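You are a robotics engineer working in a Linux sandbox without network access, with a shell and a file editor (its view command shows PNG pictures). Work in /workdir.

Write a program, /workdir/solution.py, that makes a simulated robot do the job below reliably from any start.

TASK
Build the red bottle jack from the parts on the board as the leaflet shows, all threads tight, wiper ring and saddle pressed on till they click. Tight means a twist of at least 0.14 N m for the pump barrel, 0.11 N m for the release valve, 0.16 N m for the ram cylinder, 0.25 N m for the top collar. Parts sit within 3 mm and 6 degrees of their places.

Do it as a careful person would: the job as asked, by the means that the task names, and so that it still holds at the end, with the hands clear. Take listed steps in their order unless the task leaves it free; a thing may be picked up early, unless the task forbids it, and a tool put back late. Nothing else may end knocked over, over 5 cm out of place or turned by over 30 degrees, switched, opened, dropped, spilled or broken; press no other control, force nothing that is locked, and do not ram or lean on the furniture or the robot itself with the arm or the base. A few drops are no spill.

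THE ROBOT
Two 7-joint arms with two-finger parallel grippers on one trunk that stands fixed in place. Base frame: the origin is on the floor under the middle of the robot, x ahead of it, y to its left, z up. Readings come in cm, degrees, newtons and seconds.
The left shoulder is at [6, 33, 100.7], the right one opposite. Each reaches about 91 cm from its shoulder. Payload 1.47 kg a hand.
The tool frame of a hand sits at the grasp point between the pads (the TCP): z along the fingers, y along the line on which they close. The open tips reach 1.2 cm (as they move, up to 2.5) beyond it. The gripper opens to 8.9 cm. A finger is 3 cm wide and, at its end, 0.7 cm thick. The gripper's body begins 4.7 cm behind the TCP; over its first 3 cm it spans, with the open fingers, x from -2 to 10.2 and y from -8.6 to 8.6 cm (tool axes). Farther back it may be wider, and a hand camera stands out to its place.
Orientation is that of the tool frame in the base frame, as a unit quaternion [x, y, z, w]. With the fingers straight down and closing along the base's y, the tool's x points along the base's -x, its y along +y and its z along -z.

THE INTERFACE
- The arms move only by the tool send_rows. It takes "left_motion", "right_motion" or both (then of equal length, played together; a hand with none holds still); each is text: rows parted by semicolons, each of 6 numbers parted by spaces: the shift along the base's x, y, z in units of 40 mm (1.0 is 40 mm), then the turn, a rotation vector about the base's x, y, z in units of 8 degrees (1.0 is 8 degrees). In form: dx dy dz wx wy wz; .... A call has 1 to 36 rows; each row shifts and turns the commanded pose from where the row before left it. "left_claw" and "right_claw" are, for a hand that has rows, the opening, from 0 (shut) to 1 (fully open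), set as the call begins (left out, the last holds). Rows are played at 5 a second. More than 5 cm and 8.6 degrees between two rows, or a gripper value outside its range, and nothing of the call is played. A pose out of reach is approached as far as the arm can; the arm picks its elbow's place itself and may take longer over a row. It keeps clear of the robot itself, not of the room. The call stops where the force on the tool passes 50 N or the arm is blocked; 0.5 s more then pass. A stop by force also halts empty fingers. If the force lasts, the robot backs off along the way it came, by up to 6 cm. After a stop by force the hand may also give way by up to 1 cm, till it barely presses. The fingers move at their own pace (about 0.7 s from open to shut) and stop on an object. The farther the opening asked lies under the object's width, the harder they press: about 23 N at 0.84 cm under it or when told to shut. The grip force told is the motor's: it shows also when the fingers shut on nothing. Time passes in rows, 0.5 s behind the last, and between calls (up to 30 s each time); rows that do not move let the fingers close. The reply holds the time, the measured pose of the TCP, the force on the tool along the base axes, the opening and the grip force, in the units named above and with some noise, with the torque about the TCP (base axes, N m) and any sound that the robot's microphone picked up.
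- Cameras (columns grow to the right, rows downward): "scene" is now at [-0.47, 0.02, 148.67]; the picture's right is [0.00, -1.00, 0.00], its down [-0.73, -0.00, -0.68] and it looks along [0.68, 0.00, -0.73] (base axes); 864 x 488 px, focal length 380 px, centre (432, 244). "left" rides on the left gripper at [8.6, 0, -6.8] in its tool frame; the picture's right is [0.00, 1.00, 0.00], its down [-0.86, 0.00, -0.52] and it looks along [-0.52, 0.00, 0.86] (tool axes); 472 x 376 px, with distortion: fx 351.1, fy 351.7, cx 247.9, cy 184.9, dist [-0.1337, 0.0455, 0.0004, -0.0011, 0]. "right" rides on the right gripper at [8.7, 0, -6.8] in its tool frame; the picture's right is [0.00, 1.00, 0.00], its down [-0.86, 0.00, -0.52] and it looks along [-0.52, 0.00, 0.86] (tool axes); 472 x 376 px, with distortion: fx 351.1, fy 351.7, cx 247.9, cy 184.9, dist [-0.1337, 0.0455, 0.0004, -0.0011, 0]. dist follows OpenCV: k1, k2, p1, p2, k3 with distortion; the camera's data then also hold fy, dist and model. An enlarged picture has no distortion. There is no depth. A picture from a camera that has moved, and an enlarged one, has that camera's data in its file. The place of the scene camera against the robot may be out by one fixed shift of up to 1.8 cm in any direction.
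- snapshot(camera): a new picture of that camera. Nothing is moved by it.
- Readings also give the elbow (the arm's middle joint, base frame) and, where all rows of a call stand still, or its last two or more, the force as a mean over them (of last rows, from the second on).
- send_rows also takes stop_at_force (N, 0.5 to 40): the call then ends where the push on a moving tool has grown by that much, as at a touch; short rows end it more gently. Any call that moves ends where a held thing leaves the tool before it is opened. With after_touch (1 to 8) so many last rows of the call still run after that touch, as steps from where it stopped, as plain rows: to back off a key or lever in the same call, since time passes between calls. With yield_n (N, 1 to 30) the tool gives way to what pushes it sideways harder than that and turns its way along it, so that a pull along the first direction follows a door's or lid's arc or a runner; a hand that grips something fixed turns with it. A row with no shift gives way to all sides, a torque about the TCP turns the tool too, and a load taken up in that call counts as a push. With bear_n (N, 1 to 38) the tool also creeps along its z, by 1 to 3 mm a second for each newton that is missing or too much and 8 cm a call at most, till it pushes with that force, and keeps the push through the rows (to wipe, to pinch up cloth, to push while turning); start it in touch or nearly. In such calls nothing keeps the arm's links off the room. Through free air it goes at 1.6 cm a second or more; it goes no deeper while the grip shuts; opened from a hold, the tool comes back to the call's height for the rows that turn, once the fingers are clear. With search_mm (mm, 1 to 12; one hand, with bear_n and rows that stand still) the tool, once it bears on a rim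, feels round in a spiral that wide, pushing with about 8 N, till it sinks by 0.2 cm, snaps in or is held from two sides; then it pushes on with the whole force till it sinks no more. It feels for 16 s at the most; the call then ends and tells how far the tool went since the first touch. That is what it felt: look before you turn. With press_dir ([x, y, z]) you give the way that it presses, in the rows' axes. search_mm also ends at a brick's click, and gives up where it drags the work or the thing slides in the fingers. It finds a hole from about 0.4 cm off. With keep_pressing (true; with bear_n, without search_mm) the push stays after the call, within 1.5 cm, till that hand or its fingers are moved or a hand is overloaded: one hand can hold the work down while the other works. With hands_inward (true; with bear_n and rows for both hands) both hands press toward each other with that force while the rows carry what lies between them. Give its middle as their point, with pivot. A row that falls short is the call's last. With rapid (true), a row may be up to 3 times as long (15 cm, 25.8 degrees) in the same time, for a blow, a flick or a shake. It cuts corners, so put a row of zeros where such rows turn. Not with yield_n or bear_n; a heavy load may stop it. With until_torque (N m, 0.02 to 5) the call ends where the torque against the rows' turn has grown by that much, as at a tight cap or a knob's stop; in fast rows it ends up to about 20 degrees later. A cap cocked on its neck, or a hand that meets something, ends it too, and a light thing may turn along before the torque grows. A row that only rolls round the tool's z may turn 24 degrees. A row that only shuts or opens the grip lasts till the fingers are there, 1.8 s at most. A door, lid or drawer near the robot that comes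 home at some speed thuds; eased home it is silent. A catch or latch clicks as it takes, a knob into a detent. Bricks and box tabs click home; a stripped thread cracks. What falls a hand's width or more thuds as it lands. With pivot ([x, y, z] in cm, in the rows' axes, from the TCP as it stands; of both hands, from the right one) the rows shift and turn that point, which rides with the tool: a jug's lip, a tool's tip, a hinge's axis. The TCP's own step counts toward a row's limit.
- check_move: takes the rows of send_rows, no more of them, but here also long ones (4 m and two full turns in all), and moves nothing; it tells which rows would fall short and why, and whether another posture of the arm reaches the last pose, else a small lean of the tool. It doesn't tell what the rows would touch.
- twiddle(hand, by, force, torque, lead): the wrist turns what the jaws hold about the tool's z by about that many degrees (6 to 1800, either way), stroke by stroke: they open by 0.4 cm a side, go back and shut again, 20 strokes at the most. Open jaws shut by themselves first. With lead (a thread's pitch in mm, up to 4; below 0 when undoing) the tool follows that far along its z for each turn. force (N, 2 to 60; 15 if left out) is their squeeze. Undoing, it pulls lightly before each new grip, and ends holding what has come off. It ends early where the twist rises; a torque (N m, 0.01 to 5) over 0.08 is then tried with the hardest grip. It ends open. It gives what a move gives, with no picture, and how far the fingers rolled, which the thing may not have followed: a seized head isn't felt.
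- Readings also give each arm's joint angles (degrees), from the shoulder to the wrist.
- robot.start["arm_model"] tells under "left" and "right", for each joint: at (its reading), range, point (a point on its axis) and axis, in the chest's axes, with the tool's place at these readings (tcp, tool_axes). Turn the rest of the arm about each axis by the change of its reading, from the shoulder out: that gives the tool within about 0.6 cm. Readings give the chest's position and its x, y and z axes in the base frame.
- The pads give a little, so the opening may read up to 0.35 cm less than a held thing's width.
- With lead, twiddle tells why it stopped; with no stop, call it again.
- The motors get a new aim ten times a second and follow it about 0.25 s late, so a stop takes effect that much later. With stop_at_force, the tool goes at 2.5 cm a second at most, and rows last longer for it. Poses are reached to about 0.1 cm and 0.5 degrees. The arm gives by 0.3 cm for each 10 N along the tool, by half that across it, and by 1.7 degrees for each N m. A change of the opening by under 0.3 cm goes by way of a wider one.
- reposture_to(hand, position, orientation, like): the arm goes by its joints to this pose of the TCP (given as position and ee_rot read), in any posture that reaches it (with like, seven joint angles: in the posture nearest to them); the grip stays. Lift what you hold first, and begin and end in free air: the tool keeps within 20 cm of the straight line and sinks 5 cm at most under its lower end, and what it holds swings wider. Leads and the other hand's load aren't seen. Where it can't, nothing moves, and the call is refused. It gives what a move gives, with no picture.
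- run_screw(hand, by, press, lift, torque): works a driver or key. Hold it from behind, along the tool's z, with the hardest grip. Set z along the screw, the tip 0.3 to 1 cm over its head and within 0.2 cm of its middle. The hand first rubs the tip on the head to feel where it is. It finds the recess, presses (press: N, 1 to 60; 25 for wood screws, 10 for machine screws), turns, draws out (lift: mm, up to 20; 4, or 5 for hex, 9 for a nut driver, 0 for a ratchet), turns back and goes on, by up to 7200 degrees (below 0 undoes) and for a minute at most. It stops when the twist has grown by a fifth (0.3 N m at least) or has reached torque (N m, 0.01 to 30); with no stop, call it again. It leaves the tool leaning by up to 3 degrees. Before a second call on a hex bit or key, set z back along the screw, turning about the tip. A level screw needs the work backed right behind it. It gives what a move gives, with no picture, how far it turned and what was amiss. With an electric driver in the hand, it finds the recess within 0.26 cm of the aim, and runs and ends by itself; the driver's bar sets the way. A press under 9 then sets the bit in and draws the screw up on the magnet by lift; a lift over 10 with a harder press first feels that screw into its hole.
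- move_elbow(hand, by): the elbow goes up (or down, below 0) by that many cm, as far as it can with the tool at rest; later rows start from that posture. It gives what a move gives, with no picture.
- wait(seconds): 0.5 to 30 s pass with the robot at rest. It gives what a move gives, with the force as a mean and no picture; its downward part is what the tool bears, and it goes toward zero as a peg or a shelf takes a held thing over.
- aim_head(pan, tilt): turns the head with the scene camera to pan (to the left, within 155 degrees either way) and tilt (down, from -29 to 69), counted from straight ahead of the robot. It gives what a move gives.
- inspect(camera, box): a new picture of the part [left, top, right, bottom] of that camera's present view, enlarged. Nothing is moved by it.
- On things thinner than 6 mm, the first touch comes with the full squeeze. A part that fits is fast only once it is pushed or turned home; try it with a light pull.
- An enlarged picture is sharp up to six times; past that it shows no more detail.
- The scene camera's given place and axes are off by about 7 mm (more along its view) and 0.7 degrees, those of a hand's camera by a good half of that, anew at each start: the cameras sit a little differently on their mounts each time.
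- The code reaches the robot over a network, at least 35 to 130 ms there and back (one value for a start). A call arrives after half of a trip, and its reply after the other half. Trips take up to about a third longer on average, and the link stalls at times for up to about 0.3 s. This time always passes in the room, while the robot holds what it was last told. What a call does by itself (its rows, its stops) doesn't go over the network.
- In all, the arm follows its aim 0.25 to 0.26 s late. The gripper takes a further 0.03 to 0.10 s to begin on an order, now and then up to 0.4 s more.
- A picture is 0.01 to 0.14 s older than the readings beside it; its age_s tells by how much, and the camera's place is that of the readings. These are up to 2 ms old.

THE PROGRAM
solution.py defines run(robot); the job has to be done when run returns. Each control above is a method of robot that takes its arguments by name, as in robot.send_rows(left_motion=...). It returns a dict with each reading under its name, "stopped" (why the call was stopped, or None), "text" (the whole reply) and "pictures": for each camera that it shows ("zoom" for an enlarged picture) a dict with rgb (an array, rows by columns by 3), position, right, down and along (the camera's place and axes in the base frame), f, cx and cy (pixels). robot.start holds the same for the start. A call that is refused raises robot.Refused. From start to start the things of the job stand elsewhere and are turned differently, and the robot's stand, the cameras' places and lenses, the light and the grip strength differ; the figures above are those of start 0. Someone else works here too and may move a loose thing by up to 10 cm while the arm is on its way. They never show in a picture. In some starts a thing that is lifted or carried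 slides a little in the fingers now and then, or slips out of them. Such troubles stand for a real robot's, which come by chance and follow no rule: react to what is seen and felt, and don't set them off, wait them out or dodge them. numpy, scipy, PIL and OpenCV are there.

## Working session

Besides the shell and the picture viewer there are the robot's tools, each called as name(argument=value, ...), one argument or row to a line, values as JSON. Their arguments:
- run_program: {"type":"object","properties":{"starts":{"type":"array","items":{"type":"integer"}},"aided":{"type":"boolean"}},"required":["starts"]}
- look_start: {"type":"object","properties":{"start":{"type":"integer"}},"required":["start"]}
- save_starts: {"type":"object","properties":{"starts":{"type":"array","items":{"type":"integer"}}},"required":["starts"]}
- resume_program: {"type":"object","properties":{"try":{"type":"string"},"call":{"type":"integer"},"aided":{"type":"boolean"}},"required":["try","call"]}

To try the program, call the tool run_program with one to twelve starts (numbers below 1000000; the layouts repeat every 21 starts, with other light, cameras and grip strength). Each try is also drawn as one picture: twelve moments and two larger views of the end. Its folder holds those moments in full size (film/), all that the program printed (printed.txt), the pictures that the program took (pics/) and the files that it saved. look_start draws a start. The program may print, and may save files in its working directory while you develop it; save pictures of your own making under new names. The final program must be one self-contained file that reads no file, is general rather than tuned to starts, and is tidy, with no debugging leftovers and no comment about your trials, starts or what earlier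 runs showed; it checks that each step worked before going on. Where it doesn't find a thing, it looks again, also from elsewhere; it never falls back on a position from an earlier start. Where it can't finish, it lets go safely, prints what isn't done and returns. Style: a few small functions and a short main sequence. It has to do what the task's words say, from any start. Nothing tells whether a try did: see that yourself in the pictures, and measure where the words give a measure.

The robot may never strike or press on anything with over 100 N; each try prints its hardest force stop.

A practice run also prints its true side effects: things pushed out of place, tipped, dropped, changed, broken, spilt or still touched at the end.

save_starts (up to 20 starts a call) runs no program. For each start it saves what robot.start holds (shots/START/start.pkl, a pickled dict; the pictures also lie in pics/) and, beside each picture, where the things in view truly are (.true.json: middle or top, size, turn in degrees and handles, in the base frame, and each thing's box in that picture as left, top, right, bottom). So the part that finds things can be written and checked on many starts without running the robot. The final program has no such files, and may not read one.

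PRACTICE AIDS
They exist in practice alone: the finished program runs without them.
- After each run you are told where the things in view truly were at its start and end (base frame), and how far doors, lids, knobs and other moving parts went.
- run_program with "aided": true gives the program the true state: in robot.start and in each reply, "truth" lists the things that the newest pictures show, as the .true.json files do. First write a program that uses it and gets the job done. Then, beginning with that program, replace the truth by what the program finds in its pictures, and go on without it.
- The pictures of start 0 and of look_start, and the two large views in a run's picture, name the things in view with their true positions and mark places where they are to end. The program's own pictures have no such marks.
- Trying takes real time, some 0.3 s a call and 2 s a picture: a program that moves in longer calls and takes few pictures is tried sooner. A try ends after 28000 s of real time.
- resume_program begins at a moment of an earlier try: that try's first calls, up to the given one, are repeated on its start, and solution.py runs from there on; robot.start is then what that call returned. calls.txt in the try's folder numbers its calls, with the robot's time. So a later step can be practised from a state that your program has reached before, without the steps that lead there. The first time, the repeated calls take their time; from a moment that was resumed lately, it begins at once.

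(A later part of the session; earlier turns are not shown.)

View /workdir/runs/036_start407/film.png

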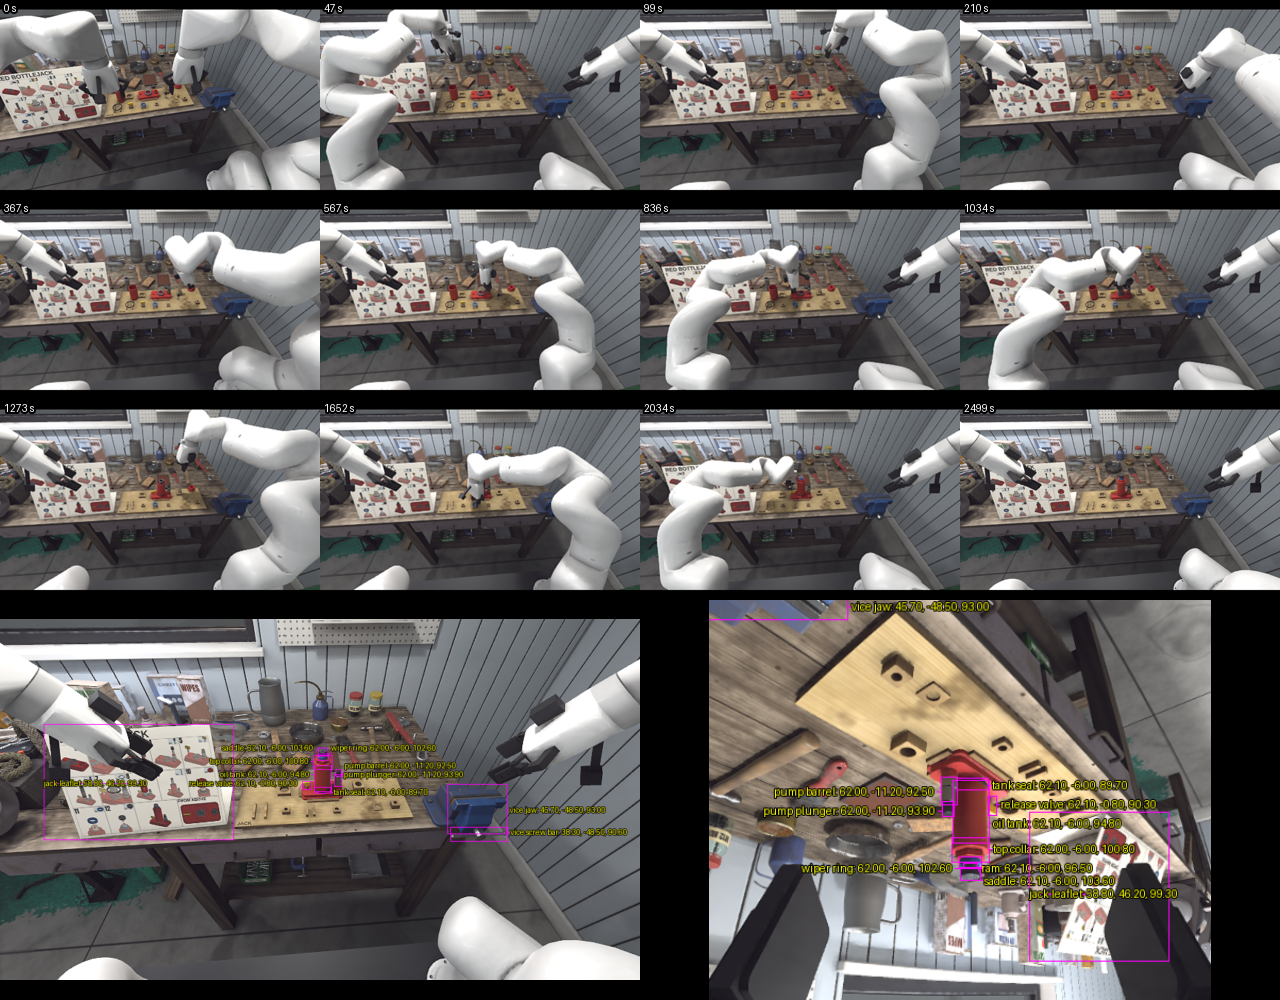

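```bash
cd /workdir; ls runs/036_start407; head -c 1500 runs/036_start407/calls.txt; echo; grep -n "twiddle\|until_torque" runs/036_start407/calls.txt | cut -c1-330 | head -50
```

```text
calls.txt
film
film.png
pics
printed.txt
solution.py
1 3.6 s send_rows
2 7.2 s send_rows
3 10.8 s send_rows
4 11.9 s move_elbow
5 14.9 s send_rows
6 17.9 s send_rows
7 20.9 s send_rows
8 23.7 s send_rows
9 24.8 s aim_head
10 24.9 s snapshot
11 25.0 s snapshot
12 25.1 s snapshot
13 27.7 s aim_head
14 27.8 s snapshot
15 27.9 s check_move
16 29.4 s send_rows
17 30.1 s send_rows
18 30.3 s check_move
19 31.9 s send_rows
20 32.7 s send_rows
21 32.8 s inspect
22 32.9 s inspect
23 33.0 s inspect
24 33.2 s inspect
25 33.3 s inspect
26 33.5 s check_move
27 36.7 s send_rows
28 39.7 s send_rows
29 42.9 s send_rows
30 43.7 s send_rows
31 43.8 s snapshot
32 44.0 s check_move
33 47.2 s send_rows
34 48.0 s send_rows
35 48.1 s snapshot
36 48.3 s check_move
37 50.7 s send_rows
38 51.5 s send_rows
39 51.6 s snapshot
40 51.9 s check_move
41 55.0 s send_rows
42 55.9 s send_rows
43 55.9 s snapshot
44 56.2 s check_move
45 58.6 s send_rows
46 59.4 s send_rows
47 59.5 s snapshot
48 59.7 s check_move
49 61.9 s send_rows
50 63.9 s send_rows
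51 64.7 s send_rows
52 64.8 s snapshot
53 65.0 s check_move
54 68.2 s send_rows
55 69.0 s send_rows
56 69.2 s snapshot
57 69.4 s check_move
58 72.8 s send_rows
59 73.6 s send_rows
60 73.7 s snapshot
61 73.9 s check_move
62 77.2 s send_rows
63 80.4 s send_rows
64 83.4 s send_rows
65 84.2 s send_rows
66 84.4 s check_move
67 87.4 s send_rows
68 90.4 s send_rows
69 93.4 s send_rows
70 94.2 s send_rows
71 94.3 s snapshot
72 94.5 s check_move
73 97.8 s send_rows
74 98.5 s send_rows
75 98.6 s snapshot
76 98.9 s check_move
77
```

```bash
cd /workdir; grep -n "^def \|^class \|    def " solution.py | wc -l; grep -n "torque\|click" solution.py
```

```text
194
5:till it clicks, and looks whether it is home. The main sequence is at the end of the file.
224:    def __init__(self, name, pieces, heights, y=0.0, hold=-1, twist=0.0, clicks=False, drops=(0,), reversible=False, holder=None):
226:        self.twist, self.clicks, self.drops, self.reversible, self.holder = twist, clicks, drops, reversible, holder
227:        self.handle, self.fastens = pieces[hold], bool(twist or clicks)
296:         (16.25, 16.25, 14.68, 14.68), clicks=True, reversible=True, holder=shift(-9.3, 4.5, 1.2)),
299:         (16.25, 16.25, 15.0, 15.0), hold=1, clicks=True),
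1614:    if arm.foot[2] > bottom + 0.15 and arm.feel(tool_at(bottom), 6, 0.25) and arm.foot[2] > bottom + 0.3 and not part.clicks:
1631:    """The torque with which the work resists a clockwise turn about an upright axis, as a mean of some readings."""
1635:        readings.append(arm.reading('torque')[2] + np.cross(arm.pose[:3, 3] - centre, arm.force)[2] / 100)
1684:        stopped = arm.send(arm.rows(arc(before, centre, -stroke)), bear_n=6, press_dir=DOWNWARD, until_torque=part.twist)
1707:def has_clicked(site):
1708:    return 'snap' in site.sounds or 'click' in site.sounds
1713:    heard = [sound for sound in site.sounds if sound in ('snap', 'click', 'pop')]
1718:    """Press the held part on, harder and harder; tell whether it clicked."""
1720:        if not has_clicked(site):
1722:    site.misses[arm.part] += not has_clicked(site)
1723:    return has_clicked(site)
1744:    if not (engaged if part.clicks else caught):
1752:        fast = move.final and (caught or not part.clicks or press(site, arm))
1813:    if part.reversible and site.misses[part] > part.clicks:
1831:        if part.clicks and has_sprung(site, part):
1833:            site.fitted = [part for part in site.fitted if not part.clicks]
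```

```bash
cd /workdir; sed -n 1590,1860p solution.py
```

```text
    bring(site, arm, raised(pose, HOVER))
    if not arm.feel(raised(pose @ inverse(arm.held), 0.5), 4, 0.3):
        arm.feel(raised(pose @ inverse(arm.held), -0.3), 2.5, 0.08)


def insert(site, arm, goal):
    """Bring the held part over its seat and lower it in, feeling its way past each rim."""
    part, heights, bottom = arm.part, arm.part.heights, max(goal[2, 3], arm.part.heights.free)

    def tool_at(height):
        return raised(goal, max(height, bottom) - goal[2, 3]) @ inverse(arm.held)

    bring(site, arm, raised(goal, heights.clear + HOVER - goal[2, 3]))
    check_grip(arm)
    if awkwardness(site, arm, part, arm.width, tool_at(bottom + 0.15)[None], 0)[0] == np.inf:
        raise Trouble(f'the {part.name} has slid too far in the fingers')
    for rim in sorted({heights.clear, heights.entry}, reverse=True):
        touched = (arm.feel(tool_at(rim + 0.3), 4, 0.3) or arm.settle(tool_at(rim + 0.3), arm.held[:3, 3], 0.05)
                   or arm.feel(tool_at(rim - 0.5), 3, 0.1))
        if (touched or part.twist) and rim - 0.2 < arm.foot[2] < rim + 0.7:
            arm.rest(10, bear_n=6, press_dir=DOWNWARD, search_mm=3)
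        check_grip(arm)
        if arm.foot[2] > max(rim - 0.1, bottom + 0.3):
            raise Trouble(f'the {part.name} does not go in')
    if arm.foot[2] > bottom + 0.15 and arm.feel(tool_at(bottom), 6, 0.25) and arm.foot[2] > bottom + 0.3 and not part.clicks:
        arm.rest(10, bear_n=8, press_dir=DOWNWARD, search_mm=2)
    if arm.foot[2] > max(bottom + 0.6, heights.clear - 4):
        raise Trouble(f'the {part.name} sticks on its way in')
    ease(arm)


def arc(pose, centre, angle, step=8):
    return swung(pose, centre, np.linspace(0, angle, 2 + int(abs(angle) / step)))


def turned_since(start, pose):
    """How far a pose is turned clockwise from the start of a stroke."""
    return wrap(heading((start @ inverse(pose))[:3, 0]) - 110) + 110


def twist(arm, centre):
    """The torque with which the work resists a clockwise turn about an upright axis, as a mean of some readings."""
    readings = []
    for _ in range(5):
        arm.rest(2)
        readings.append(arm.reading('torque')[2] + np.cross(arm.pose[:3, 3] - centre, arm.force)[2] / 100)
    return np.mean(readings)


def tighten(arm, centre, room):
    """Turn on in small steps, as far as there is room, and tell whether the twist rises well past what is asked."""
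    step, twists = 3 if arm.part.round else 1.5, [0]
    while len(twists) <= min(12, 1 + room / step) and max(twists) < arm.part.twist + 0.07:
        arm.send(arm.rows(arc(arm.pose, centre, -step, 2)))
        ease(arm)
        twists.append(twist(arm, centre))
    return max(twists) > arm.part.twist + 0.07 or sum(sorted(twists)[-3:]) / 3 > arm.part.twist + 0.035


def turn_back(site, arm, centre, start):
    """Open the fingers, swing back to the start of a stroke, over the top of a wing, and grip again."""
    part = arm.part
    height = max(part.heights.seated, part.heights.free - LEAD * site.turned[part] / 360)
    start = raised(start, height - (start @ arm.held)[2, 3])
    (open_fingers if part.round else let_go)(site, arm)
    way = arc(raised(arm.pose, 0.3), centre, turned_since(start, arm.pose))
    above = raised(start, way[0, 2, 3] - start[2, 3])
    if arm.send(arm.rows(np.vstack([[arm.pose], way]))) or arm.settle(above, within=0.1) or arm.settle(start):
        raise Trouble(f'the hand met something beside the {part.name}')
    close_fingers(site, arm, part)


def is_caught(arm):
    """Whether the held part resists a light pull."""
    before, pull = arm.pose, 6 if arm.part.twist else 3
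    for _ in range(30):
        arm.send(arm.rows(raised(before, np.r_[0, [0.1] * 5])))
        caught = arm.force[2] < -pull
        if caught or (arm.pose - before)[2, 3] > 0.4:
            break
    arm.feel(before, 3, 0.1)
    return caught


def screw(site, arm, only_start):
    """Turn the held part down its thread, stroke by stroke, or only till the thread has it; tell whether it got tight.

    A weak grip cannot keep up the twist at rest. Then it has to be reached in motion, stroke after stroke."""
    part, centre, stalls = arm.part, arm.part.seat(0)[:3, 3], 0
    centred = shift(*(centre - arm.foot)[:2]) @ arm.pose
    lowest = raised(swung(centred, centre, np.arange(0, 360, SPIN)), part.heights.seated - arm.foot[2])
    on, back = best_strokes(part, awkwardness(site, arm, part, arm.width, lowest, 0.5).clip(max=20))[1][0]
    for count, stroke in enumerate([on] + [on + back] * (2000 // (on + back))):
        before = arm.pose
        stopped = arm.send(arm.rows(arc(before, centre, -stroke)), bear_n=6, press_dir=DOWNWARD, until_torque=part.twist)
        gained = turned_since(before, arm.pose)
        site.turned[part] += gained
        stalls = stalls + 1 if stopped and gained < 45 else 0
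        check_grip(arm)
        if arm.fell_short:
            site.shunned.append(arm.pose)
            raise Trouble(f'the {arm.name} wrist is at its limit')
        if stopped and (tighten(arm, centre, stroke - gained) or stalls > 1):
            if site.turned[part] > SHORTEST_THREAD:
                return True
            site.shunned.append(arm.pose)
            raise Trouble(f'the {part.name} binds before the end of its thread')
        if count == 0 and not is_caught(arm):
            site.misses[part] += 1
            return False
        site.caught.add(part)
        if only_start or (not part.round and turned_since(before, arm.pose) < stroke - 15):
            return False
        turn_back(site, arm, centre, swung(centred, centre, back))
    raise Trouble(f'the fingers slide round the {part.name}')


def has_clicked(site):
    return 'snap' in site.sounds or 'click' in site.sounds


def has_sprung(site, part):
    """Whether a catch was heard to spring open. The wiper ring's is light, and a push on the ram can undo it."""
    heard = [sound for sound in site.sounds if sound in ('snap', 'click', 'pop')]
    return 'pop' in (heard[-1:] if part is WIPER_RING else heard)


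def press(site, arm):
    """Press the held part on, harder and harder; tell whether it clicked."""
    for force in (5, 8, 11):
        if not has_clicked(site):
            arm.rest(8, bear_n=force, press_dir=DOWNWARD)
    site.misses[arm.part] += not has_clicked(site)
    return has_clicked(site)


def rise(site, arm):
    """Raise the held part out of its holder or its seat. If it stays in its seat, its thread has it after all."""
    part, pose = arm.part, arm.pose @ arm.held
    deep = part.is_over_seat(pose) * (part.heights.clear - pose[2, 3])
    if arm.feel(raised(arm.pose, max(2.6, deep + 0.6)), 10, 0.5):
        if part.twist and holds(arm) and length(part.middle(pose)[:2] - (0, part.y)) < 0.35 and pose[2, 2] < 0:
            site.caught.add(part)
            arm.held = inverse(arm.pose) @ part.seat(part.heights.free, heading(pose[:3, 0]))
        raise Trouble(f'the {part.name} does not come up')
    site.caught.discard(part)
    site.turned[part] = 0


def carry_out(site, move):
    """Take a part, and fit it or put it down as planned; tell whether any thread or catch that it has took hold."""
    part, arm, engaged = move.part, move.arm, move.part.is_engaged(move.start)
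    take(site, move)
    caught = engaged and is_caught(arm)
    if not (engaged if part.clicks else caught):
        rise(site, arm)
        check_grip(arm)
        (insert if move.final else put_down)(site, arm, move.goal)
    if move.final and part.twist:
        poor_grip = angle_between(arm.pose[:3, 2], -UP) > 35 or length((move.grip @ arm.held)[:3, 3]) > 0.3
        fast = screw(site, arm, only_start=poor_grip and not caught)
    else:
        fast = move.final and (caught or not part.clicks or press(site, arm))
    let_go(site, arm)
    park(site, arm)
    return fast


def lower_and_let_go(site, arm):
    """Set the held part down on whatever is under it."""
    arm.feel(arm.within_reach(raised(arm.pose, BENCH - arm.pose[2, 3])), 3)
    with contextlib.suppress(Trouble):
        let_go(site, arm)


def set_aside(site, arm):
    """Put the held part down on a free spot, unless its thread has caught it."""
    measure_grip(site, arm)
    if not arm.part.is_engaged(arm.pose @ arm.held):
        rise(site, arm)
        put_down(site, arm, easiest_rest(site, arm))
    let_go(site, arm)


def withdraw(site, move):
    """After a mishap, put down what is still held and take the hand away."""
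    part, arm = move.part, move.arm
    arm.rest(2)
    if arm.part and arm.opening > EMPTY:
        with contextlib.suppress(Trouble, site.robot.Refused):
            set_aside(site, arm)
        arm.rest(2)
    if arm.part and arm.opening > EMPTY:
        lower_and_let_go(site, arm)
    elif arm.part:
        print(f'The {part.name} slipped out of the fingers.')
        arm.part, pose = None, arm.pose @ arm.held
        site.poses[part] = part.seat(part.heights.entry) if part.is_over_seat(pose) else move.start
    arm.feel(arm.within_reach(raised(arm.pose, 4)), 7, 0.5)
    park(site, arm)


# ---------------------------------------------------------------- the job

def attempt(site, part):
    """Make one move toward fitting a part; tell whether it is then home. One that does not take hold may be upside down."""
    locate(site, part)
    if part.has_dropped_in(site.poses[part]):
        return is_seated(site, part)
    move = plan(site, part)
    try:
        fast = carry_out(site, move)
    except (Trouble, site.robot.Refused) as trouble:
        print(f'Trying again, as {trouble}.')
        site.shunned.append((move.goal if move.arm.part else move.start) @ move.grip)
        withdraw(site, move)
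        fast = move.final and not part.fastens and part.is_over_seat(site.poses[part])
    if fast and is_seated(site, part):
        return True
    if has_board_moved(site):
        survey(site)
    if move.part is not part:
        locate(site, move.part)
    if part.reversible and site.misses[part] > part.clicks:
        site.poses[part], site.misses[part] = part.reversed(part.seat(part.heights.seated)), 0
    return False


def build(site):
    """Fit the parts in the leaflet's order, going back to any that has sprung loose."""
    tries = Counter()
    while len(site.fitted) < len(PARTS):
        part = PARTS[len(site.fitted)]
        tries[part] += 1
        if tries[part] > 9:
            raise Trouble(f'the {part.name} could not be fitted')
        site.sounds.clear()
        if attempt(site, part):
            print(f'The {part.name} is fitted.')
            site.fitted.append(part)
            site.shunned.clear()
        if part.clicks and has_sprung(site, part):
            print('A catch has sprung open.')
            site.fitted = [part for part in site.fitted if not part.clicks]


def stand_back(site):
    """Lower whatever is still held till it touches, let it go, and take the hands away."""
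    for arm in site.arms:
        with contextlib.suppress(Trouble, site.robot.Refused):
            if arm.part:
                lower_and_let_go(site, arm)
            if site.faces_board:
                park(site, arm)


def run(robot):
    site = Site(robot)
    for _ in range(3):
        try:
            if not site.faces_board:
                face_board(site)
            survey(site)
            build(site)
            print('The jack is built.')
            return
        except (Trouble, robot.Refused, LookupError, ValueError) as trouble:
            print(f'Held up, as {trouble}.')
            stand_back(site)
            site.shunned.clear()
    print('Not fitted:', ', '.join(part.name for part in PARTS if part not in site.fitted))
```

```bash
cd /workdir; sed -n 215,305p solution.py; for d in runs/035_start40[4-6] runs/036_start4*; do echo "== $d"; cmp $d/solution.py solution.py; grep -v "is fitted" $d/printed.txt | cut -c1-160 | uniq -c; done
```

```text
class Part:
    """A part's shape, and how it is fitted.

    It is held by the piece numbered `hold` and goes on the base at `y`. On the way down its foot passes these
    heights: clear of all below, at the entry of its seat, far enough in to be let go or screwed, and seated.
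    Where the hand has too little room, it may be let go higher by one of the `drops`.
    A reversible part looks the same from both ends."""

    def __init__(self, name, pieces, heights, y=0.0, hold=-1, twist=0.0, clicks=False, drops=(0,), reversible=False, holder=None):
        self.name, self.pieces, self.heights, self.y = name, pieces, Heights(*heights), y
        self.twist, self.clicks, self.drops, self.reversible, self.holder = twist, clicks, drops, reversible, holder
        self.handle, self.fastens = pieces[hold], bool(twist or clicks)
        self.width, self.round = 2 * self.handle.size[1], self.handle.radius > 0
        self.height = max(piece.pose[2, 3] + piece.half[2] for piece in pieces)
        self.ends = np.outer((0, self.height), UP)
        self.spacing = np.clip(self.height / 12, 0.25, 0.5)
        self.skin = np.vstack([carry(piece.pose, piece.rim(0.9)[0] + z * UP) for piece in pieces
                               for z in np.linspace(-1, 1, 3 + int(2 * piece.half[2])) * piece.half[2]])

    def seat(self, height, spin=89):
        """The part's pose over its seat. A wing that is put in with this spin ends up along the base."""
        return shift(0, self.y, height) @ turn(z=spin)

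    def is_over_seat(self, pose):
        return length(pose[:2, 3] - (0, self.y)) < 0.35 and angle_between(pose[:3, 2], UP) < 6

    def is_engaged(self, pose):
        """Whether the part is so far in that it only needs turning or pressing."""
        return self.fastens and self.is_over_seat(pose) and pose[2, 3] < self.heights.free + 0.35

    def has_dropped_in(self, pose):
        """Whether the part is so far in that nothing is left to do."""
        return not self.fastens and self.is_over_seat(pose) and pose[2, 3] < self.heights.seated + 0.2

    def middle(self, pose):
        return pose[..., :3, 3] + pose[..., :3, 2] * self.height / 2

    def reversed(self, pose):
        return pose @ shift(0, 0, self.height) @ turn(x=180)

    def look_alikes(self, pose):
        """The pose, and others that are easily mistaken for it: end for end, or with the wing turned."""
        slides = np.linspace(-1, 1, 0 if self.reversible else 7) * (2 * self.handle.pose[2, 3] - self.height)
        mirrored = shift(0, 0, self.height + np.unique(slides))
        return [*pose @ turn(z=np.arange(0, 1 if self.round else 180, 30)), *pose @ mirrored @ turn(x=180)]

    def solids(self, pose):
        return [piece.at(pose) for piece in self.pieces]


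def tube(low, high, radius, bore, colour, bevel=0.12):
    return Solid(0, 0, (low, high), radius, bore, colour, bevel)


def post(x, y, long, wide, high, bore=0.0):
    return Solid((x - long / 2, x + long / 2), (y - wide / 2, y + wide / 2), (0, high), bore=bore)


PARTS = [
    Part('check valve', [tube(0.26, 0.38, 0.75, 0, 'yellow', 0), tube(1.42, 1.54, 0.75, 0, 'yellow', 0),
                         tube(0, 1.8, 0.74, 0, 'yellow', 0.2)],
         (3.4, 3.4, 2.9, 0.8), y=-5.2, drops=(0, 0.35, 0.6, 0.9), reversible=True),
    Part('pump barrel', [tube(0, 0.6, 0.78, 0.55, 'steel'), tube(0.6, 2.2, 1.2, 0.55, 'steel'),
                         tube(2.2, 4.6, 1.03, 0.58, 'steel')],
         (3.4, 3.4, 3.24, 2.78), y=-5.2, twist=0.14),
    Part('pump plunger', [tube(0, 3.5, 0.52, 0, 'steel'), tube(3.5, 5.4, 0.83, 0, 'black', 0.25)],
         (7.4, 7.4, 5.5, 3.8), y=-5.2),
    Part('release valve', [tube(0, 2.5, 0.45, 0, 'steel'), Solid((-1.5, 1.5), (-0.3, 0.3), (2.5, 4.1), colour='yellow')],
         (2.0, 2.0, 1.28, 0.83), y=5.2, twist=0.11, holder=shift(-8.5, 12.2) @ turn(z=90)),
    Part('ram cylinder', [tube(0, 11.2, 1.5, 1.15, 'steel')],
         (3.3, 3.3, 2.46, 2.0), twist=0.16, reversible=True),
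    Part('tank seal', [tube(0, 0.6, 2.8, 2.42, 'black')],
         (13.2, 3.3, 2.6, 2.0), reversible=True, holder=shift(-8, 20.5, 1.2)),
    Part('oil tank', [tube(0, 9.6, 2.7, 2.43, 'red')],
         (13.2, 3.3, 2.6, 2.6), reversible=True),
    Part('ram', [tube(0, 14.2, 1.1, 0, 'steel'), tube(12.9, 14.2, 1.1, 0.58, 'steel'), tube(0.25, 0.85, 1.11, 0, 'blue', 0)],
         (13.2, 13.2, 3.0, 2.0), hold=0, holder=shift(1, -12.8)),
    Part('top collar', [tube(0, 1.2, 2.8, 1.5, 'red'), tube(1.2, 2.5, 2.15, 1.15, 'red')],
         (16.25, 15.2, 12.7, 12.18), hold=0, twist=0.25),
    Part('wiper ring', [tube(0, 0.9, 1.6, 1.15, 'blue', 0.2)],
         (16.25, 16.25, 14.68, 14.68), clicks=True, reversible=True, holder=shift(-9.3, 4.5, 1.2)),
    Part('saddle', [tube(0, 1.3, 0.55, 0, 'steel'), tube(1.3, 2.3, 1.5, 0, 'black', 0.22),
                    tube(2.29, 2.3, 1.08, 0.88, 'black', 0)],
         (16.25, 16.25, 15.0, 15.0), hold=1, clicks=True),
]
WIPER_RING = PARTS[-2]
BASE = [Solid((-2.7, 2.7), (-5.8, 5.8), (0, 0.7), 1.2), Solid((-2.1, 2.1), (-5.45, 5.45), (0.7, 2), 1.2),
        Solid(0, 0, (2, 3.3), 2.35, 1.55), Solid(0, -5.2, (2, 3.4), 1.3, 0.83), Solid(0, 5.2, (1.99, 2), 0.55, bevel=0)]
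HOLDERS = [post(-9.3, -4, 2.3, 2.3, 1, 0.65), post(-8.5, -17.5, 3, 3, 0.4, 0.85), post(-8.5, -23.2, 2.5, 2.5, 1.8, 0.62),
           post(1, -12.8, 3.7, 3.7, 2, 1.2), post(1, 13, 4.5, 4.5, 1.2, 1.6), post(-8.5, 12.2, 2.5, 2.5, 1.4, 0.6),
== runs/035_start404
      1 Trying again, as the saddle does not come up.
      1 The saddle slipped out of the fingers.
      1 The jack is built.
== runs/035_start405
      1 The jack is built.
== runs/035_start406
      1 The jack is built.
== runs/036_start407
      1 Trying again, as the right arm did not get there (stopped in row 3 (right hand): the held thing left the tool; the commanded pose is now the measured one).
      1 The ram slipped out of the fingers.
      1 Trying again, as the right arm finds no way to its goal.
      1 Trying again, as the right arm did not get there (stopped in row 1 (right hand): the held thing left the tool; the commanded pose is now the measured one).
      1 The saddle slipped out of the fingers.
      1 Looking for the saddle.
      6 Trying again, as the fingers met something beside the saddle.
      1 Held up, as there is no room to take the saddle and fit it.
      1 The jack is built.
== runs/036_start408
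      1 The jack is built.
== runs/036_start409
      1 Trying again, as the right arm did not get there (stopped in row 3 (right hand): the held thing left the tool; the commanded pose is now the measured one).
      1 The pump barrel slipped out of the fingers.
      1 Looking for the pump barrel.
      1 The jack is built.
== runs/036_start410
      1 The jack is built.
== runs/036_start411
      1 The jack is built.
== runs/036_start412
      2 Trying again, as the left arm finds no way to its goal.
      1 The jack is built.
== runs/036_start413
      1 The jack is built.
```

run_program(
  starts=[414,415,416,417,418,419,420],
)

```text
start 414: the program ran to its end; ended at 1595 s after 1109 calls; force stops 0; side effects: none; picture: runs/037_start414/film.png
truly, at the start (base frame, cm): check valve middle [46.1, 0.7, 86.9], turned 48.0 degrees; pump plunger middle [48.3, -25.0, 88.7], turned -165.0 degrees; tank seal middle [54.0, 24.5, 88.9], turned -90.0 degrees; oil tank middle [66.0, 22.7, 92.2], turned -172.0 degrees; ram middle [63.0, -8.8, 94.5], turned -90.0 degrees; pump barrel middle [56.2, -8.0, 89.7], turned 38.0 degrees; release valve middle [53.5, 16.2, 89.4], turned -90.0 degrees; ram cylinder middle [58.8, 18.0, 93.0], turned 37.0 degrees; top collar middle [68.6, -23.7, 88.2], turned -95.0 degrees; wiper ring middle [52.7, 8.5, 89.0], turned -90.0 degrees; saddle middle [60.7, -23.7, 88.5], turned -40.0 degrees; vice jaw middle [45.7, -38.5, 93.0], slid to 0.0 (shut 0.0, open 8.0); vice screw bar middle [38.3, -38.5, 90.6], turned to 0.0 degrees (shut 0.0, open 200.0); jack board middle [58.5, 4.0, 87.7], turned -90.0 degrees; jack base middle [62.0, 4.0, 89.1], turned -90.0 degrees
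truly, at the end (base frame, cm): check valve middle [62.0, -1.4, 89.1], turned -68.0 degrees; pump plunger middle [62.0, -1.3, 93.9], turned -156.0 degrees; tank seal middle [62.1, 3.9, 89.7], turned 75.0 degrees; oil tank middle [62.1, 3.9, 94.8], turned 109.0 degrees; ram middle [62.0, 3.9, 96.5], turned -89.0 degrees; pump barrel middle [62.0, -1.3, 92.5], turned 97.0 degrees; release valve middle [62.1, 9.1, 90.3], turned -91.0 degrees; ram cylinder middle [62.0, 3.9, 95.0], turned -132.0 degrees; top collar middle [62.0, 3.9, 100.8], turned -21.0 degrees; wiper ring middle [62.0, 3.9, 102.6], turned -23.0 degrees; saddle middle [62.0, 3.9, 103.6], turned -66.0 degrees; vice jaw middle [45.7, -38.5, 93.0], slid to 0.0 (shut 0.0, open 8.0); vice screw bar middle [38.3, -38.5, 90.6], turned to 0.0 degrees (shut 0.0, open 200.0); jack leaflet middle [56.7, 58.4, 99.3], turned -90.0 degrees
truly, parts that move: vice jaw slides from 0 (shut) to 80 (open) mm: 0 at the start, 0 to 0 on the way, 0 at the end; vice screw bar turns from 0 (shut) to 200 (open) degrees: 0 at the start, 0 to 0 on the way, 0 at the end; rag drawer slides from 0 (shut) to 320 (open) mm: 0 at the start, 0 to 0 on the way, 0 at the end; tool drawer slides from 0 (shut) to 320 (open) mm: 0 at the start, 0 to 0 on the way, 0 at the end
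The check valve is fitted.
The pump barrel is fitted.
The pump plunger is fitted.
The release valve is fitted.
The ram cylinder is fitted.
The tank seal is fitted.
The oil tank is fitted.
The ram is fitted.
The top collar is fitted.
The wiper ring is fitted.
The saddle is fitted.
The jack is built.

start 415: the program ran to its end; ended at 2057 s after 1290 calls; force stops 0; side effects: none; picture: runs/037_start415/film.png
truly, at the start (base frame, cm): check valve middle [50.8, 1.0, 86.7], turned -90.0 degrees; pump plunger middle [60.4, -16.3, 90.1], turned -8.0 degrees; tank seal middle [59.0, 9.5, 88.9], turned -90.0 degrees; oil tank middle [72.9, 13.7, 92.2], turned -156.0 degrees; ram middle [68.0, -23.8, 94.5], turned -90.0 degrees; pump barrel middle [76.1, -36.2, 87.1], turned 90.0 degrees; release valve middle [58.5, 1.2, 89.4], turned -90.0 degrees; ram cylinder middle [72.2, 5.8, 93.0], turned -126.0 degrees; top collar middle [69.3, -29.7, 88.6], turned 87.0 degrees; wiper ring middle [57.7, -6.5, 89.0], turned -90.0 degrees; saddle middle [61.1, 21.7, 87.1], turned -119.0 degrees; jack board middle [63.5, -11.0, 87.7], turned -90.0 degrees
truly, at the end (base frame, cm): check valve middle [67.0, -16.1, 89.1], turned 139.0 degrees; pump plunger middle [67.0, -16.2, 93.9], turned 74.0 degrees; tank seal middle [67.0, -11.0, 89.7], turned -121.0 degrees; oil tank middle [67.0, -10.9, 94.8], turned 125.0 degrees; ram middle [67.1, -10.9, 96.5], turned -79.0 degrees; pump barrel middle [67.0, -16.2, 92.5], turned 64.0 degrees; release valve middle [67.1, -5.8, 90.3], turned 88.0 degrees; ram cylinder middle [67.1, -11.0, 95.0], turned -27.0 degrees; top collar middle [67.1, -11.0, 100.8], turned 45.0 degrees; wiper ring middle [67.1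, -11.0, 102.6], turned 8.0 degrees; saddle middle [67.1, -10.9, 103.6], turned 121.0 degrees; vice screw bar middle [43.3, -53.5, 90.6], turned to 0.0 degrees (shut 0.0, open 200.0); vice jaw middle [50.7, -53.5, 93.0], slid to 0.0 (shut 0.0, open 8.0); jack leaflet middle [63.7, 46.2, 99.3], turned -88.0 degrees
truly, parts that move: vice screw bar turns from 0 (shut) to 200 (open) degrees: 0 at the start, 0 to 0 on the way, 0 at the end; vice jaw slides from 0 (shut) to 80 (open) mm: 0 at the start, 0 to 0 on the way, 0 at the end; rag drawer slides from 0 (shut) to 320 (open) mm: 0 at the start, 0 to 0 on the way, 0 at the end; tool drawer slides from 0 (shut) to 320 (open) mm: 0 at the start, 0 to 0 on the way, 0 at the end
The check valve is fitted.
The pump barrel is fitted.
The pump plunger is fitted.
The release valve is fitted.
Trying again, as the right arm finds no way to its goal.
The ram cylinder is fitted.
The tank seal is fitted.
The oil tank is fitted.
The ram is fitted.
The top collar is fitted.
The wiper ring is fitted.
The saddle is fitted.
A catch has sprung open.
The wiper ring is fitted.
The saddle is fitted.
The jack is built.

start 416: the program ran to its end; ended at 2336 s after 1621 calls; force stops 0; side effects: none; picture: runs/037_start416/film.png
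truly, at the start (base frame, cm): check valve middle [70.7, -27.9, 86.9], turned -151.0 degrees; pump plunger middle [67.4, -10.4, 90.1], turned -132.0 degrees; tank seal middle [54.0, 19.5, 88.9], turned -90.0 degrees; oil tank middle [73.8, 18.1, 88.7], turned 69.0 degrees; ram middle [63.0, -13.8, 94.5], turned -90.0 degrees; pump barrel middle [47.2, -27.2, 88.3], turned 106.0 degrees; release valve middle [53.5, 11.2, 89.4], turned -90.0 degrees; ram cylinder middle [54.0, 26.2, 93.0], turned -109.0 degrees; top collar middle [61.9, -30.4, 88.2], turned 148.0 degrees; wiper ring middle [52.7, 3.5, 89.0], turned -90.0 degrees; saddle middle [50.2, -2.9, 88.5], turned 86.0 degrees; vice screw bar middle [38.3, -43.5, 90.6], turned to 0.0 degrees (shut 0.0, open 200.0); vice jaw middle [45.7, -43.5, 93.0], slid to 0.0 (shut 0.0, open 8.0); jack board middle [58.5, -1.0, 87.7], turned -90.0 degrees; jack base middle [62.0, -1.0, 89.1], turned -90.0 degrees
truly, at the end (base frame, cm): pump plunger middle [62.1, -6.2, 93.9], turned -43.0 degrees; tank seal middle [62.1, -1.0, 89.7], turned 74.0 degrees; oil tank middle [62.0, -1.0, 94.8], turned -5.0 degrees; ram middle [62.1, -1.0, 96.5], turned -82.0 degrees; pump barrel middle [62.1, -6.2, 92.5], turned -156.0 degrees; release valve middle [62.1, 4.2, 90.3], turned 89.0 degrees; ram cylinder middle [62.1, -1.0, 95.0], turned 66.0 degrees; top collar middle [62.1, -1.0, 100.8], turned -87.0 degrees; wiper ring middle [62.1, -1.0, 102.6], turned 134.0 degrees; saddle middle [62.1, -1.0, 103.6], turned -19.0 degrees; vice jaw middle [45.7, -43.5, 93.0], slid to 0.0 (shut 0.0, open 8.0); vice screw bar middle [38.3, -43.5, 90.6], turned to 0.0 degrees (shut 0.0, open 200.0); jack leaflet middle [59.4, 58.2, 99.3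], turned -87.0 degrees
truly, parts that move: vice screw bar turns from 0 (shut) to 200 (open) degrees: 0 at the start, 0 to 0 on the way, 0 at the end; vice jaw slides from 0 (shut) to 80 (open) mm: 0 at the start, 0 to 0 on the way, 0 at the end; rag drawer slides from 0 (shut) to 320 (open) mm: 0 at the start, 0 to 0 on the way, 0 at the end; tool drawer slides from 0 (shut) to 320 (open) mm: 0 at the start, 0 to 0 on the way, 0 at the end
The check valve is fitted.
The pump barrel is fitted.
The pump plunger is fitted.
The release valve is fitted.
The ram cylinder is fitted.
The tank seal is fitted.
Trying again, as the oil tank does not go in.
Looking for the oil tank.
The oil tank is fitted.
The ram is fitted.
The top collar is fitted.
Trying again, as the wiper ring sticks on its way in.
Trying again, as the wiper ring sticks on its way in.
Trying again, as the fingers did not close on the wiper ring.
The wiper ring is fitted.
The saddle is fitted.
The jack is built.

start 417: the program ran to its end; ended at 1699 s after 1102 calls; force stops 0; side effects: none; picture: runs/037_start417/film.png
truly, at the start (base frame, cm): check valve middle [38.8, 58.5, 88.3], turned -31.0 degrees; pump plunger middle [47.1, 34.4, 88.7], turned -109.0 degrees; tank seal middle [27.9, 62.6, 88.9], turned -45.0 degrees; oil tank middle [43.7, 79.4, 88.7], turned -41.0 degrees; ram middle [57.8, 45.4, 94.5], turned -45.0 degrees; pump barrel middle [46.4, 40.9, 89.7], turned 89.0 degrees; release valve middle [33.4, 56.4, 89.4], turned -45.0 degrees; ram cylinder middle [37.0, 43.4, 91.6], turned 168.0 degrees; top collar middle [63.1, 22.6, 88.2], turned 112.0 degrees; wiper ring middle [38.3, 50.4, 89.0], turned -45.0 degrees; saddle middle [70.0, 28.2, 87.1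], turned 153.0 degrees; vice screw bar middle [61.4, 6.9, 90.6], turned to 0.0 degrees (shut 0.0, open 200.0); jack base middle [48.1, 53.8, 89.1], turned -45.0 degrees; jack board middle [45.6, 51.3, 87.7], turned -45.0 degrees; vice jaw middle [66.6, 12.2, 93.0], slid to 0.0 (shut 0.0, open 8.0); sanding block middle [53.0, 70.7, 87.5], turned 13.0 degrees
truly, at the end (base frame, cm): check valve middle [51.8, 50.1, 89.1], turned 178.0 degrees; pump plunger middle [51.7, 50.1, 93.9], turned -94.0 degrees; tank seal middle [48.1, 53.8, 89.7], turned 120.0 degrees; oil tank middle [48.1, 53.9, 94.8], turned -147.0 degrees; ram middle [48.1, 53.8, 96.5], turned -60.0 degrees; pump barrel middle [51.7, 50.1, 92.5], turned 7.0 degrees; release valve middle [44.5, 57.6, 90.3], turned 133.0 degrees; ram cylinder middle [48.1, 53.8, 95.0], turned -153.0 degrees; top collar middle [48.1, 53.8, 100.8], turned 90.0 degrees; wiper ring middle [48.1, 53.8, 102.6], turned -79.0 degrees; saddle middle [48.1, 53.8, 103.6], turned 124.0 degrees; vice screw bar middle [61.4, 6.9, 90.6], turned to 0.0 degrees (shut 0.0, open 200.0); jack leaflet middle [9.3, 88.2, 99.3], turned -50.0 degrees; vice jaw middle [66.6, 12.2, 93.0], slid to 0.0 (shut 0.0, open 8.0)
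truly, parts that move: vice screw bar turns from 0 (shut) to 200 (open) degrees: 0 at the start, 0 to 0 on the way, 0 at the end; vice jaw slides from 0 (shut) to 80 (open) mm: 0 at the start, 0 to 0 on the way, 0 at the end; tool drawer slides from 0 (shut) to 320 (open) mm: 0 at the start, 0 to 0 on the way, 0 at the end; rag drawer slides from 0 (shut) to 320 (open) mm: 0 at the start, 0 to 0 on the way, 0 at the end
The check valve is fitted.
The pump barrel is fitted.
The pump plunger is fitted.
The release valve is fitted.
The ram cylinder is fitted.
The tank seal is fitted.
The oil tank is fitted.
The ram is fitted.
The top collar is fitted.
The wiper ring is fitted.
The saddle is fitted.
The jack is built.

start 418: the program ran to its end; ended at 1812 s after 1179 calls; force stops 0; side effects: none; picture: runs/037_start418/film.png
truly, at the start (base frame, cm): check valve middle [70.5, -22.8, 88.3], turned 1.0 degrees; pump plunger middle [61.8, -18.6, 90.1], turned -15.0 degrees; tank seal middle [59.0, 24.5, 88.9], turned -90.0 degrees; oil tank middle [81.0, 26.1, 88.7], turned -100.0 degrees; ram middle [68.0, -8.8, 94.5], turned -90.0 degrees; pump barrel middle [59.4, -23.0, 89.7], turned 10.0 degrees; release valve middle [58.5, 16.2, 89.4], turned -90.0 degrees; ram cylinder middle [51.8, 28.0, 91.6], turned 79.0 degrees; top collar middle [59.2, -8.6, 88.6], turned -96.0 degrees; wiper ring middle [57.7, 8.5, 89.0], turned -90.0 degrees; saddle middle [56.2, 1.7, 88.5], turned -113.0 degrees; jack leaflet middle [64.0, 58.1, 99.3], turned -89.0 degrees; vice screw bar middle [43.3, -38.5, 90.6], turned to 0.0 degrees (shut 0.0, open 200.0); vice jaw middle [50.7, -38.5, 93.0], slid to 0.0 (shut 0.0, open 8.0); stone cover middle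 [57.5, 96.7, 97.5], turned to 0.0 degrees (shut 0.0, open 85.0)
truly, at the end (base frame, cm): pump plunger middle [66.9, -1.2, 93.9], turned -74.0 degrees; tank seal middle [67.0, 4.0, 89.7], turned 95.0 degrees; oil tank middle [67.1, 4.0, 94.8], turned 127.0 degrees; ram middle [67.0, 4.0, 96.5], turned -66.0 degrees; pump barrel middle [67.0, -1.2, 92.5], turned 65.0 degrees; release valve middle [67.1, 9.2, 90.3], turned -90.0 degrees; ram cylinder middle [67.0, 4.0, 95.0], turned 96.0 degrees; top collar middle [67.0, 4.0, 100.8], turned 8.0 degrees; wiper ring middle [67.0, 4.0, 102.6], turned -37.0 degrees; saddle middle [67.0, 4.0, 103.6], turned -123.0 degrees; vice jaw middle [50.7, -38.5, 93.0], slid to 0.0 (shut 0.0, open 8.0); vice screw bar middle [43.3, -38.5, 90.6], turned to 0.0 degrees (shut 0.0, open 200.0); jack leaflet middle [64.0, 58.1, 99.3], turned -89.0 degrees
truly, parts that move: vice screw bar turns from 0 (shut) to 200 (open) degrees: 0 at the start, 0 to 0 on the way, 0 at the end; vice jaw slides from 0 (shut) to 80 (open) mm: 0 at the start, 0 to 0 on the way, 0 at the end; stone cover turns from 0 (shut) to 85 (open) degrees: 0 at the start, 0 to 0 on the way, 0 at the end; rag drawer slides from 0 (shut) to 320 (open) mm: 0 at the start, 0 to 0 on the way, 0 at the end; tool drawer slides from 0 (shut) to 320 (open) mm: 0 at the start, 0 to 0 on the way, 0 at the end
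The check valve is fitted.
The pump barrel is fitted.
The pump plunger is fitted.
Trying again, as the release valve does not come up.
The release valve slipped out of the fingers.
The release valve is fitted.
The ram cylinder is fitted.
The tank seal is fitted.
The oil tank is fitted.
The ram is fitted.
The top collar is fitted.
The wiper ring is fitted.
The saddle is fitted.
The jack is built.

start 419: the program ran to its end; ended at 2121 s after 1408 calls; force stops 0; side effects: none; picture: runs/037_start419/film.png
truly, at the start (base frame, cm): check valve middle [65.1, -17.8, 88.3], turned -171.0 degrees; pump plunger middle [51.2, -12.1, 88.7], turned 145.0 degrees; tank seal middle [59.0, 29.5, 88.9], turned -90.0 degrees; oil tank middle [72.2, 27.9, 92.2], turned -67.0 degrees; ram middle [68.0, -3.8, 94.5], turned -90.0 degrees; pump barrel middle [54.3, -0.6, 89.7], turned -25.0 degrees; release valve middle [58.5, 21.2, 89.4], turned -90.0 degrees; ram cylinder middle [72.2, 19.2, 93.0], turned -112.0 degrees; top collar middle [70.8, -10.4, 88.6], turned 85.0 degrees; wiper ring middle [57.7, 13.5, 89.0], turned -90.0 degrees; saddle middle [51.9, 28.7, 87.1], turned 131.0 degrees; vice screw bar middle [43.3, -33.5, 90.6], turned to 0.0 degrees (shut 0.0, open 200.0); vice jaw middle [50.8, -33.5, 93.0], slid to 0.0 (shut 0.0, open 8.0); jack board middle [63.5, 9.0, 87.7], turned -90.0 degrees; jack base middle [67.0, 9.0, 89.1], turned -90.0 degrees
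truly, at the end (base frame, cm): pump plunger middle [67.0, 3.8, 93.9], turned 121.0 degrees; tank seal middle [67.1, 9.0, 89.7], turned 96.0 degrees; oil tank middle [67.1, 9.0, 94.8], turned -142.0 degrees; ram middle [67.1, 9.0, 96.5], turned -78.0 degrees; pump barrel middle [67.0, 3.8, 92.5], turned -55.0 degrees; release valve middle [67.2, 14.2, 90.3], turned 89.0 degrees; top collar middle [67.1, 9.0, 100.8], turned 120.0 degrees; wiper ring middle [67.1, 9.0, 102.6], turned 2.0 degrees; saddle middle [67.1, 9.0, 103.6], turned -170.0 degrees; vice jaw middle [50.8, -33.5, 93.0], slid to 0.0 (shut 0.0, open 8.0); vice screw bar middle [43.3, -33.5, 90.6], turned to 0.0 degrees (shut 0.0, open 200.0); jack leaflet middle [62.1, 61.2, 99.3], turned -89.0 degrees
truly, parts that move: vice screw bar turns from 0 (shut) to 200 (open) degrees: 0 at the start, 0 to 0 on the way, 0 at the end; vice jaw slides from 0 (shut) to 80 (open) mm: 0 at the start, 0 to 0 on the way, 0 at the end; rag drawer slides from 0 (shut) to 320 (open) mm: 0 at the start, 0 to 0 on the way, 0 at the end; tool drawer slides from 0 (shut) to 320 (open) mm: 0 at the start, 0 to 0 on the way, 0 at the end
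The check valve is fitted.
The pump barrel is fitted.
The pump plunger is fitted.
The release valve is fitted.
The ram cylinder is fitted.
The tank seal is fitted.
The oil tank is fitted.
The ram is fitted.
The top collar is fitted.
The wiper ring is fitted.
Trying again, as the left arm did not get there (stopped in row 5 (left hand): the held thing left the tool; the commanded pose is now the measured one).
The saddle slipped out of the fingers.
Looking for the saddle.
Trying again, as the left arm finds no way to its goal.
The saddle is fitted.
The jack is built.

start 420: the program ran to its end; ended at 2003 s after 1350 calls; force stops 0; side effects: none; picture: runs/037_start420/film.png
truly, at the start (base frame, cm): check valve middle [53.9, -9.4, 88.3], turned -122.0 degrees; pump plunger middle [42.0, -12.8, 88.7], turned -52.0 degrees; tank seal middle [49.0, 24.5, 88.9], turned -90.0 degrees; oil tank middle [57.1, 28.4, 92.2], turned 32.0 degrees; ram middle [58.0, -8.8, 94.5], turned -90.0 degrees; pump barrel middle [63.3, -8.2, 89.7], turned 168.0 degrees; release valve middle [48.5, 16.2, 89.4], turned -90.0 degrees; ram cylinder middle [53.8, 16.1, 93.0], turned -105.0 degrees; top collar middle [52.9, -23.5, 88.6], turned -178.0 degrees; wiper ring middle [47.7, 8.5, 89.0], turned -90.0 degrees; saddle middle [66.0, -13.2, 87.5], turned -94.0 degrees; vice jaw middle [40.7, -38.5, 93.0], slid to 0.0 (shut 0.0, open 8.0); vice screw bar middle [33.3, -38.5, 90.6], turned to 0.0 degrees (shut 0.0, open 200.0); jack board middle [53.5, 4.0, 87.7], turned -90.0 degrees; jack base middle [57.0, 4.0, 89.1], turned -90.0 degrees
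truly, at the end (base frame, cm): check valve middle [56.9, -1.1, 89.1], turned -54.0 degrees; pump plunger middle [57.0, -1.1, 93.9], turned -80.0 degrees; tank seal middle [57.0, 4.1, 89.7], turned 77.0 degrees; oil tank middle [57.0, 4.0, 94.8], turned 108.0 degrees; ram middle [57.0, 4.1, 96.5], turned -111.0 degrees; pump barrel middle [56.9, -1.1, 92.5], turned 33.0 degrees; release valve middle [57.1, 9.3, 90.3], turned 89.0 degrees; ram cylinder middle [57.0, 4.1, 95.0], turned -115.0 degrees; top collar middle [57.0, 4.1, 100.8], turned -77.0 degrees; wiper ring middle [57.0, 4.1, 102.6], turned 62.0 degrees; saddle middle [57.0, 4.1, 103.6], turned -35.0 degrees; vice jaw middle [40.7, -38.5, 93.0], slid to 0.0 (shut 0.0, open 8.0); vice screw bar middle [33.3, -38.5, 90.6], turned to 0.0 degrees (shut 0.0, open 200.0); jack leaflet middle [53.0, 59.6, 99.3], turned -86.0 degrees
truly, parts that move: vice jaw slides from 0 (shut) to 80 (open) mm: 0 at the start, 0 to 0 on the way, 0 at the end; vice screw bar turns from 0 (shut) to 200 (open) degrees: 0 at the start, 0 to 0 on the way, 0 at the end; rag drawer slides from 0 (shut) to 320 (open) mm: 0 at the start, 0 to 0 on the way, 0 at the end; tool drawer slides from 0 (shut) to 320 (open) mm: 0 at the start, 0 to 0 on the way, 0 at the end
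Trying again, as the check valve is not in the fingers as it should be.
The check valve slipped out of the fingers.
Trying again, as the left arm did not get there (stopped in row 1 (left hand): the held thing left the tool; the commanded pose is now the measured one).
The check valve slipped out of the fingers.
Looking for the check valve.
The check valve is fitted.
The pump barrel is fitted.
The pump plunger is fitted.
The release valve is fitted.
The ram cylinder is fitted.
The tank seal is fitted.
The oil tank is fitted.
The ram is fitted.
The top collar is fitted.
The wiper ring is fitted.
The saddle is fitted.
The jack is built.
```

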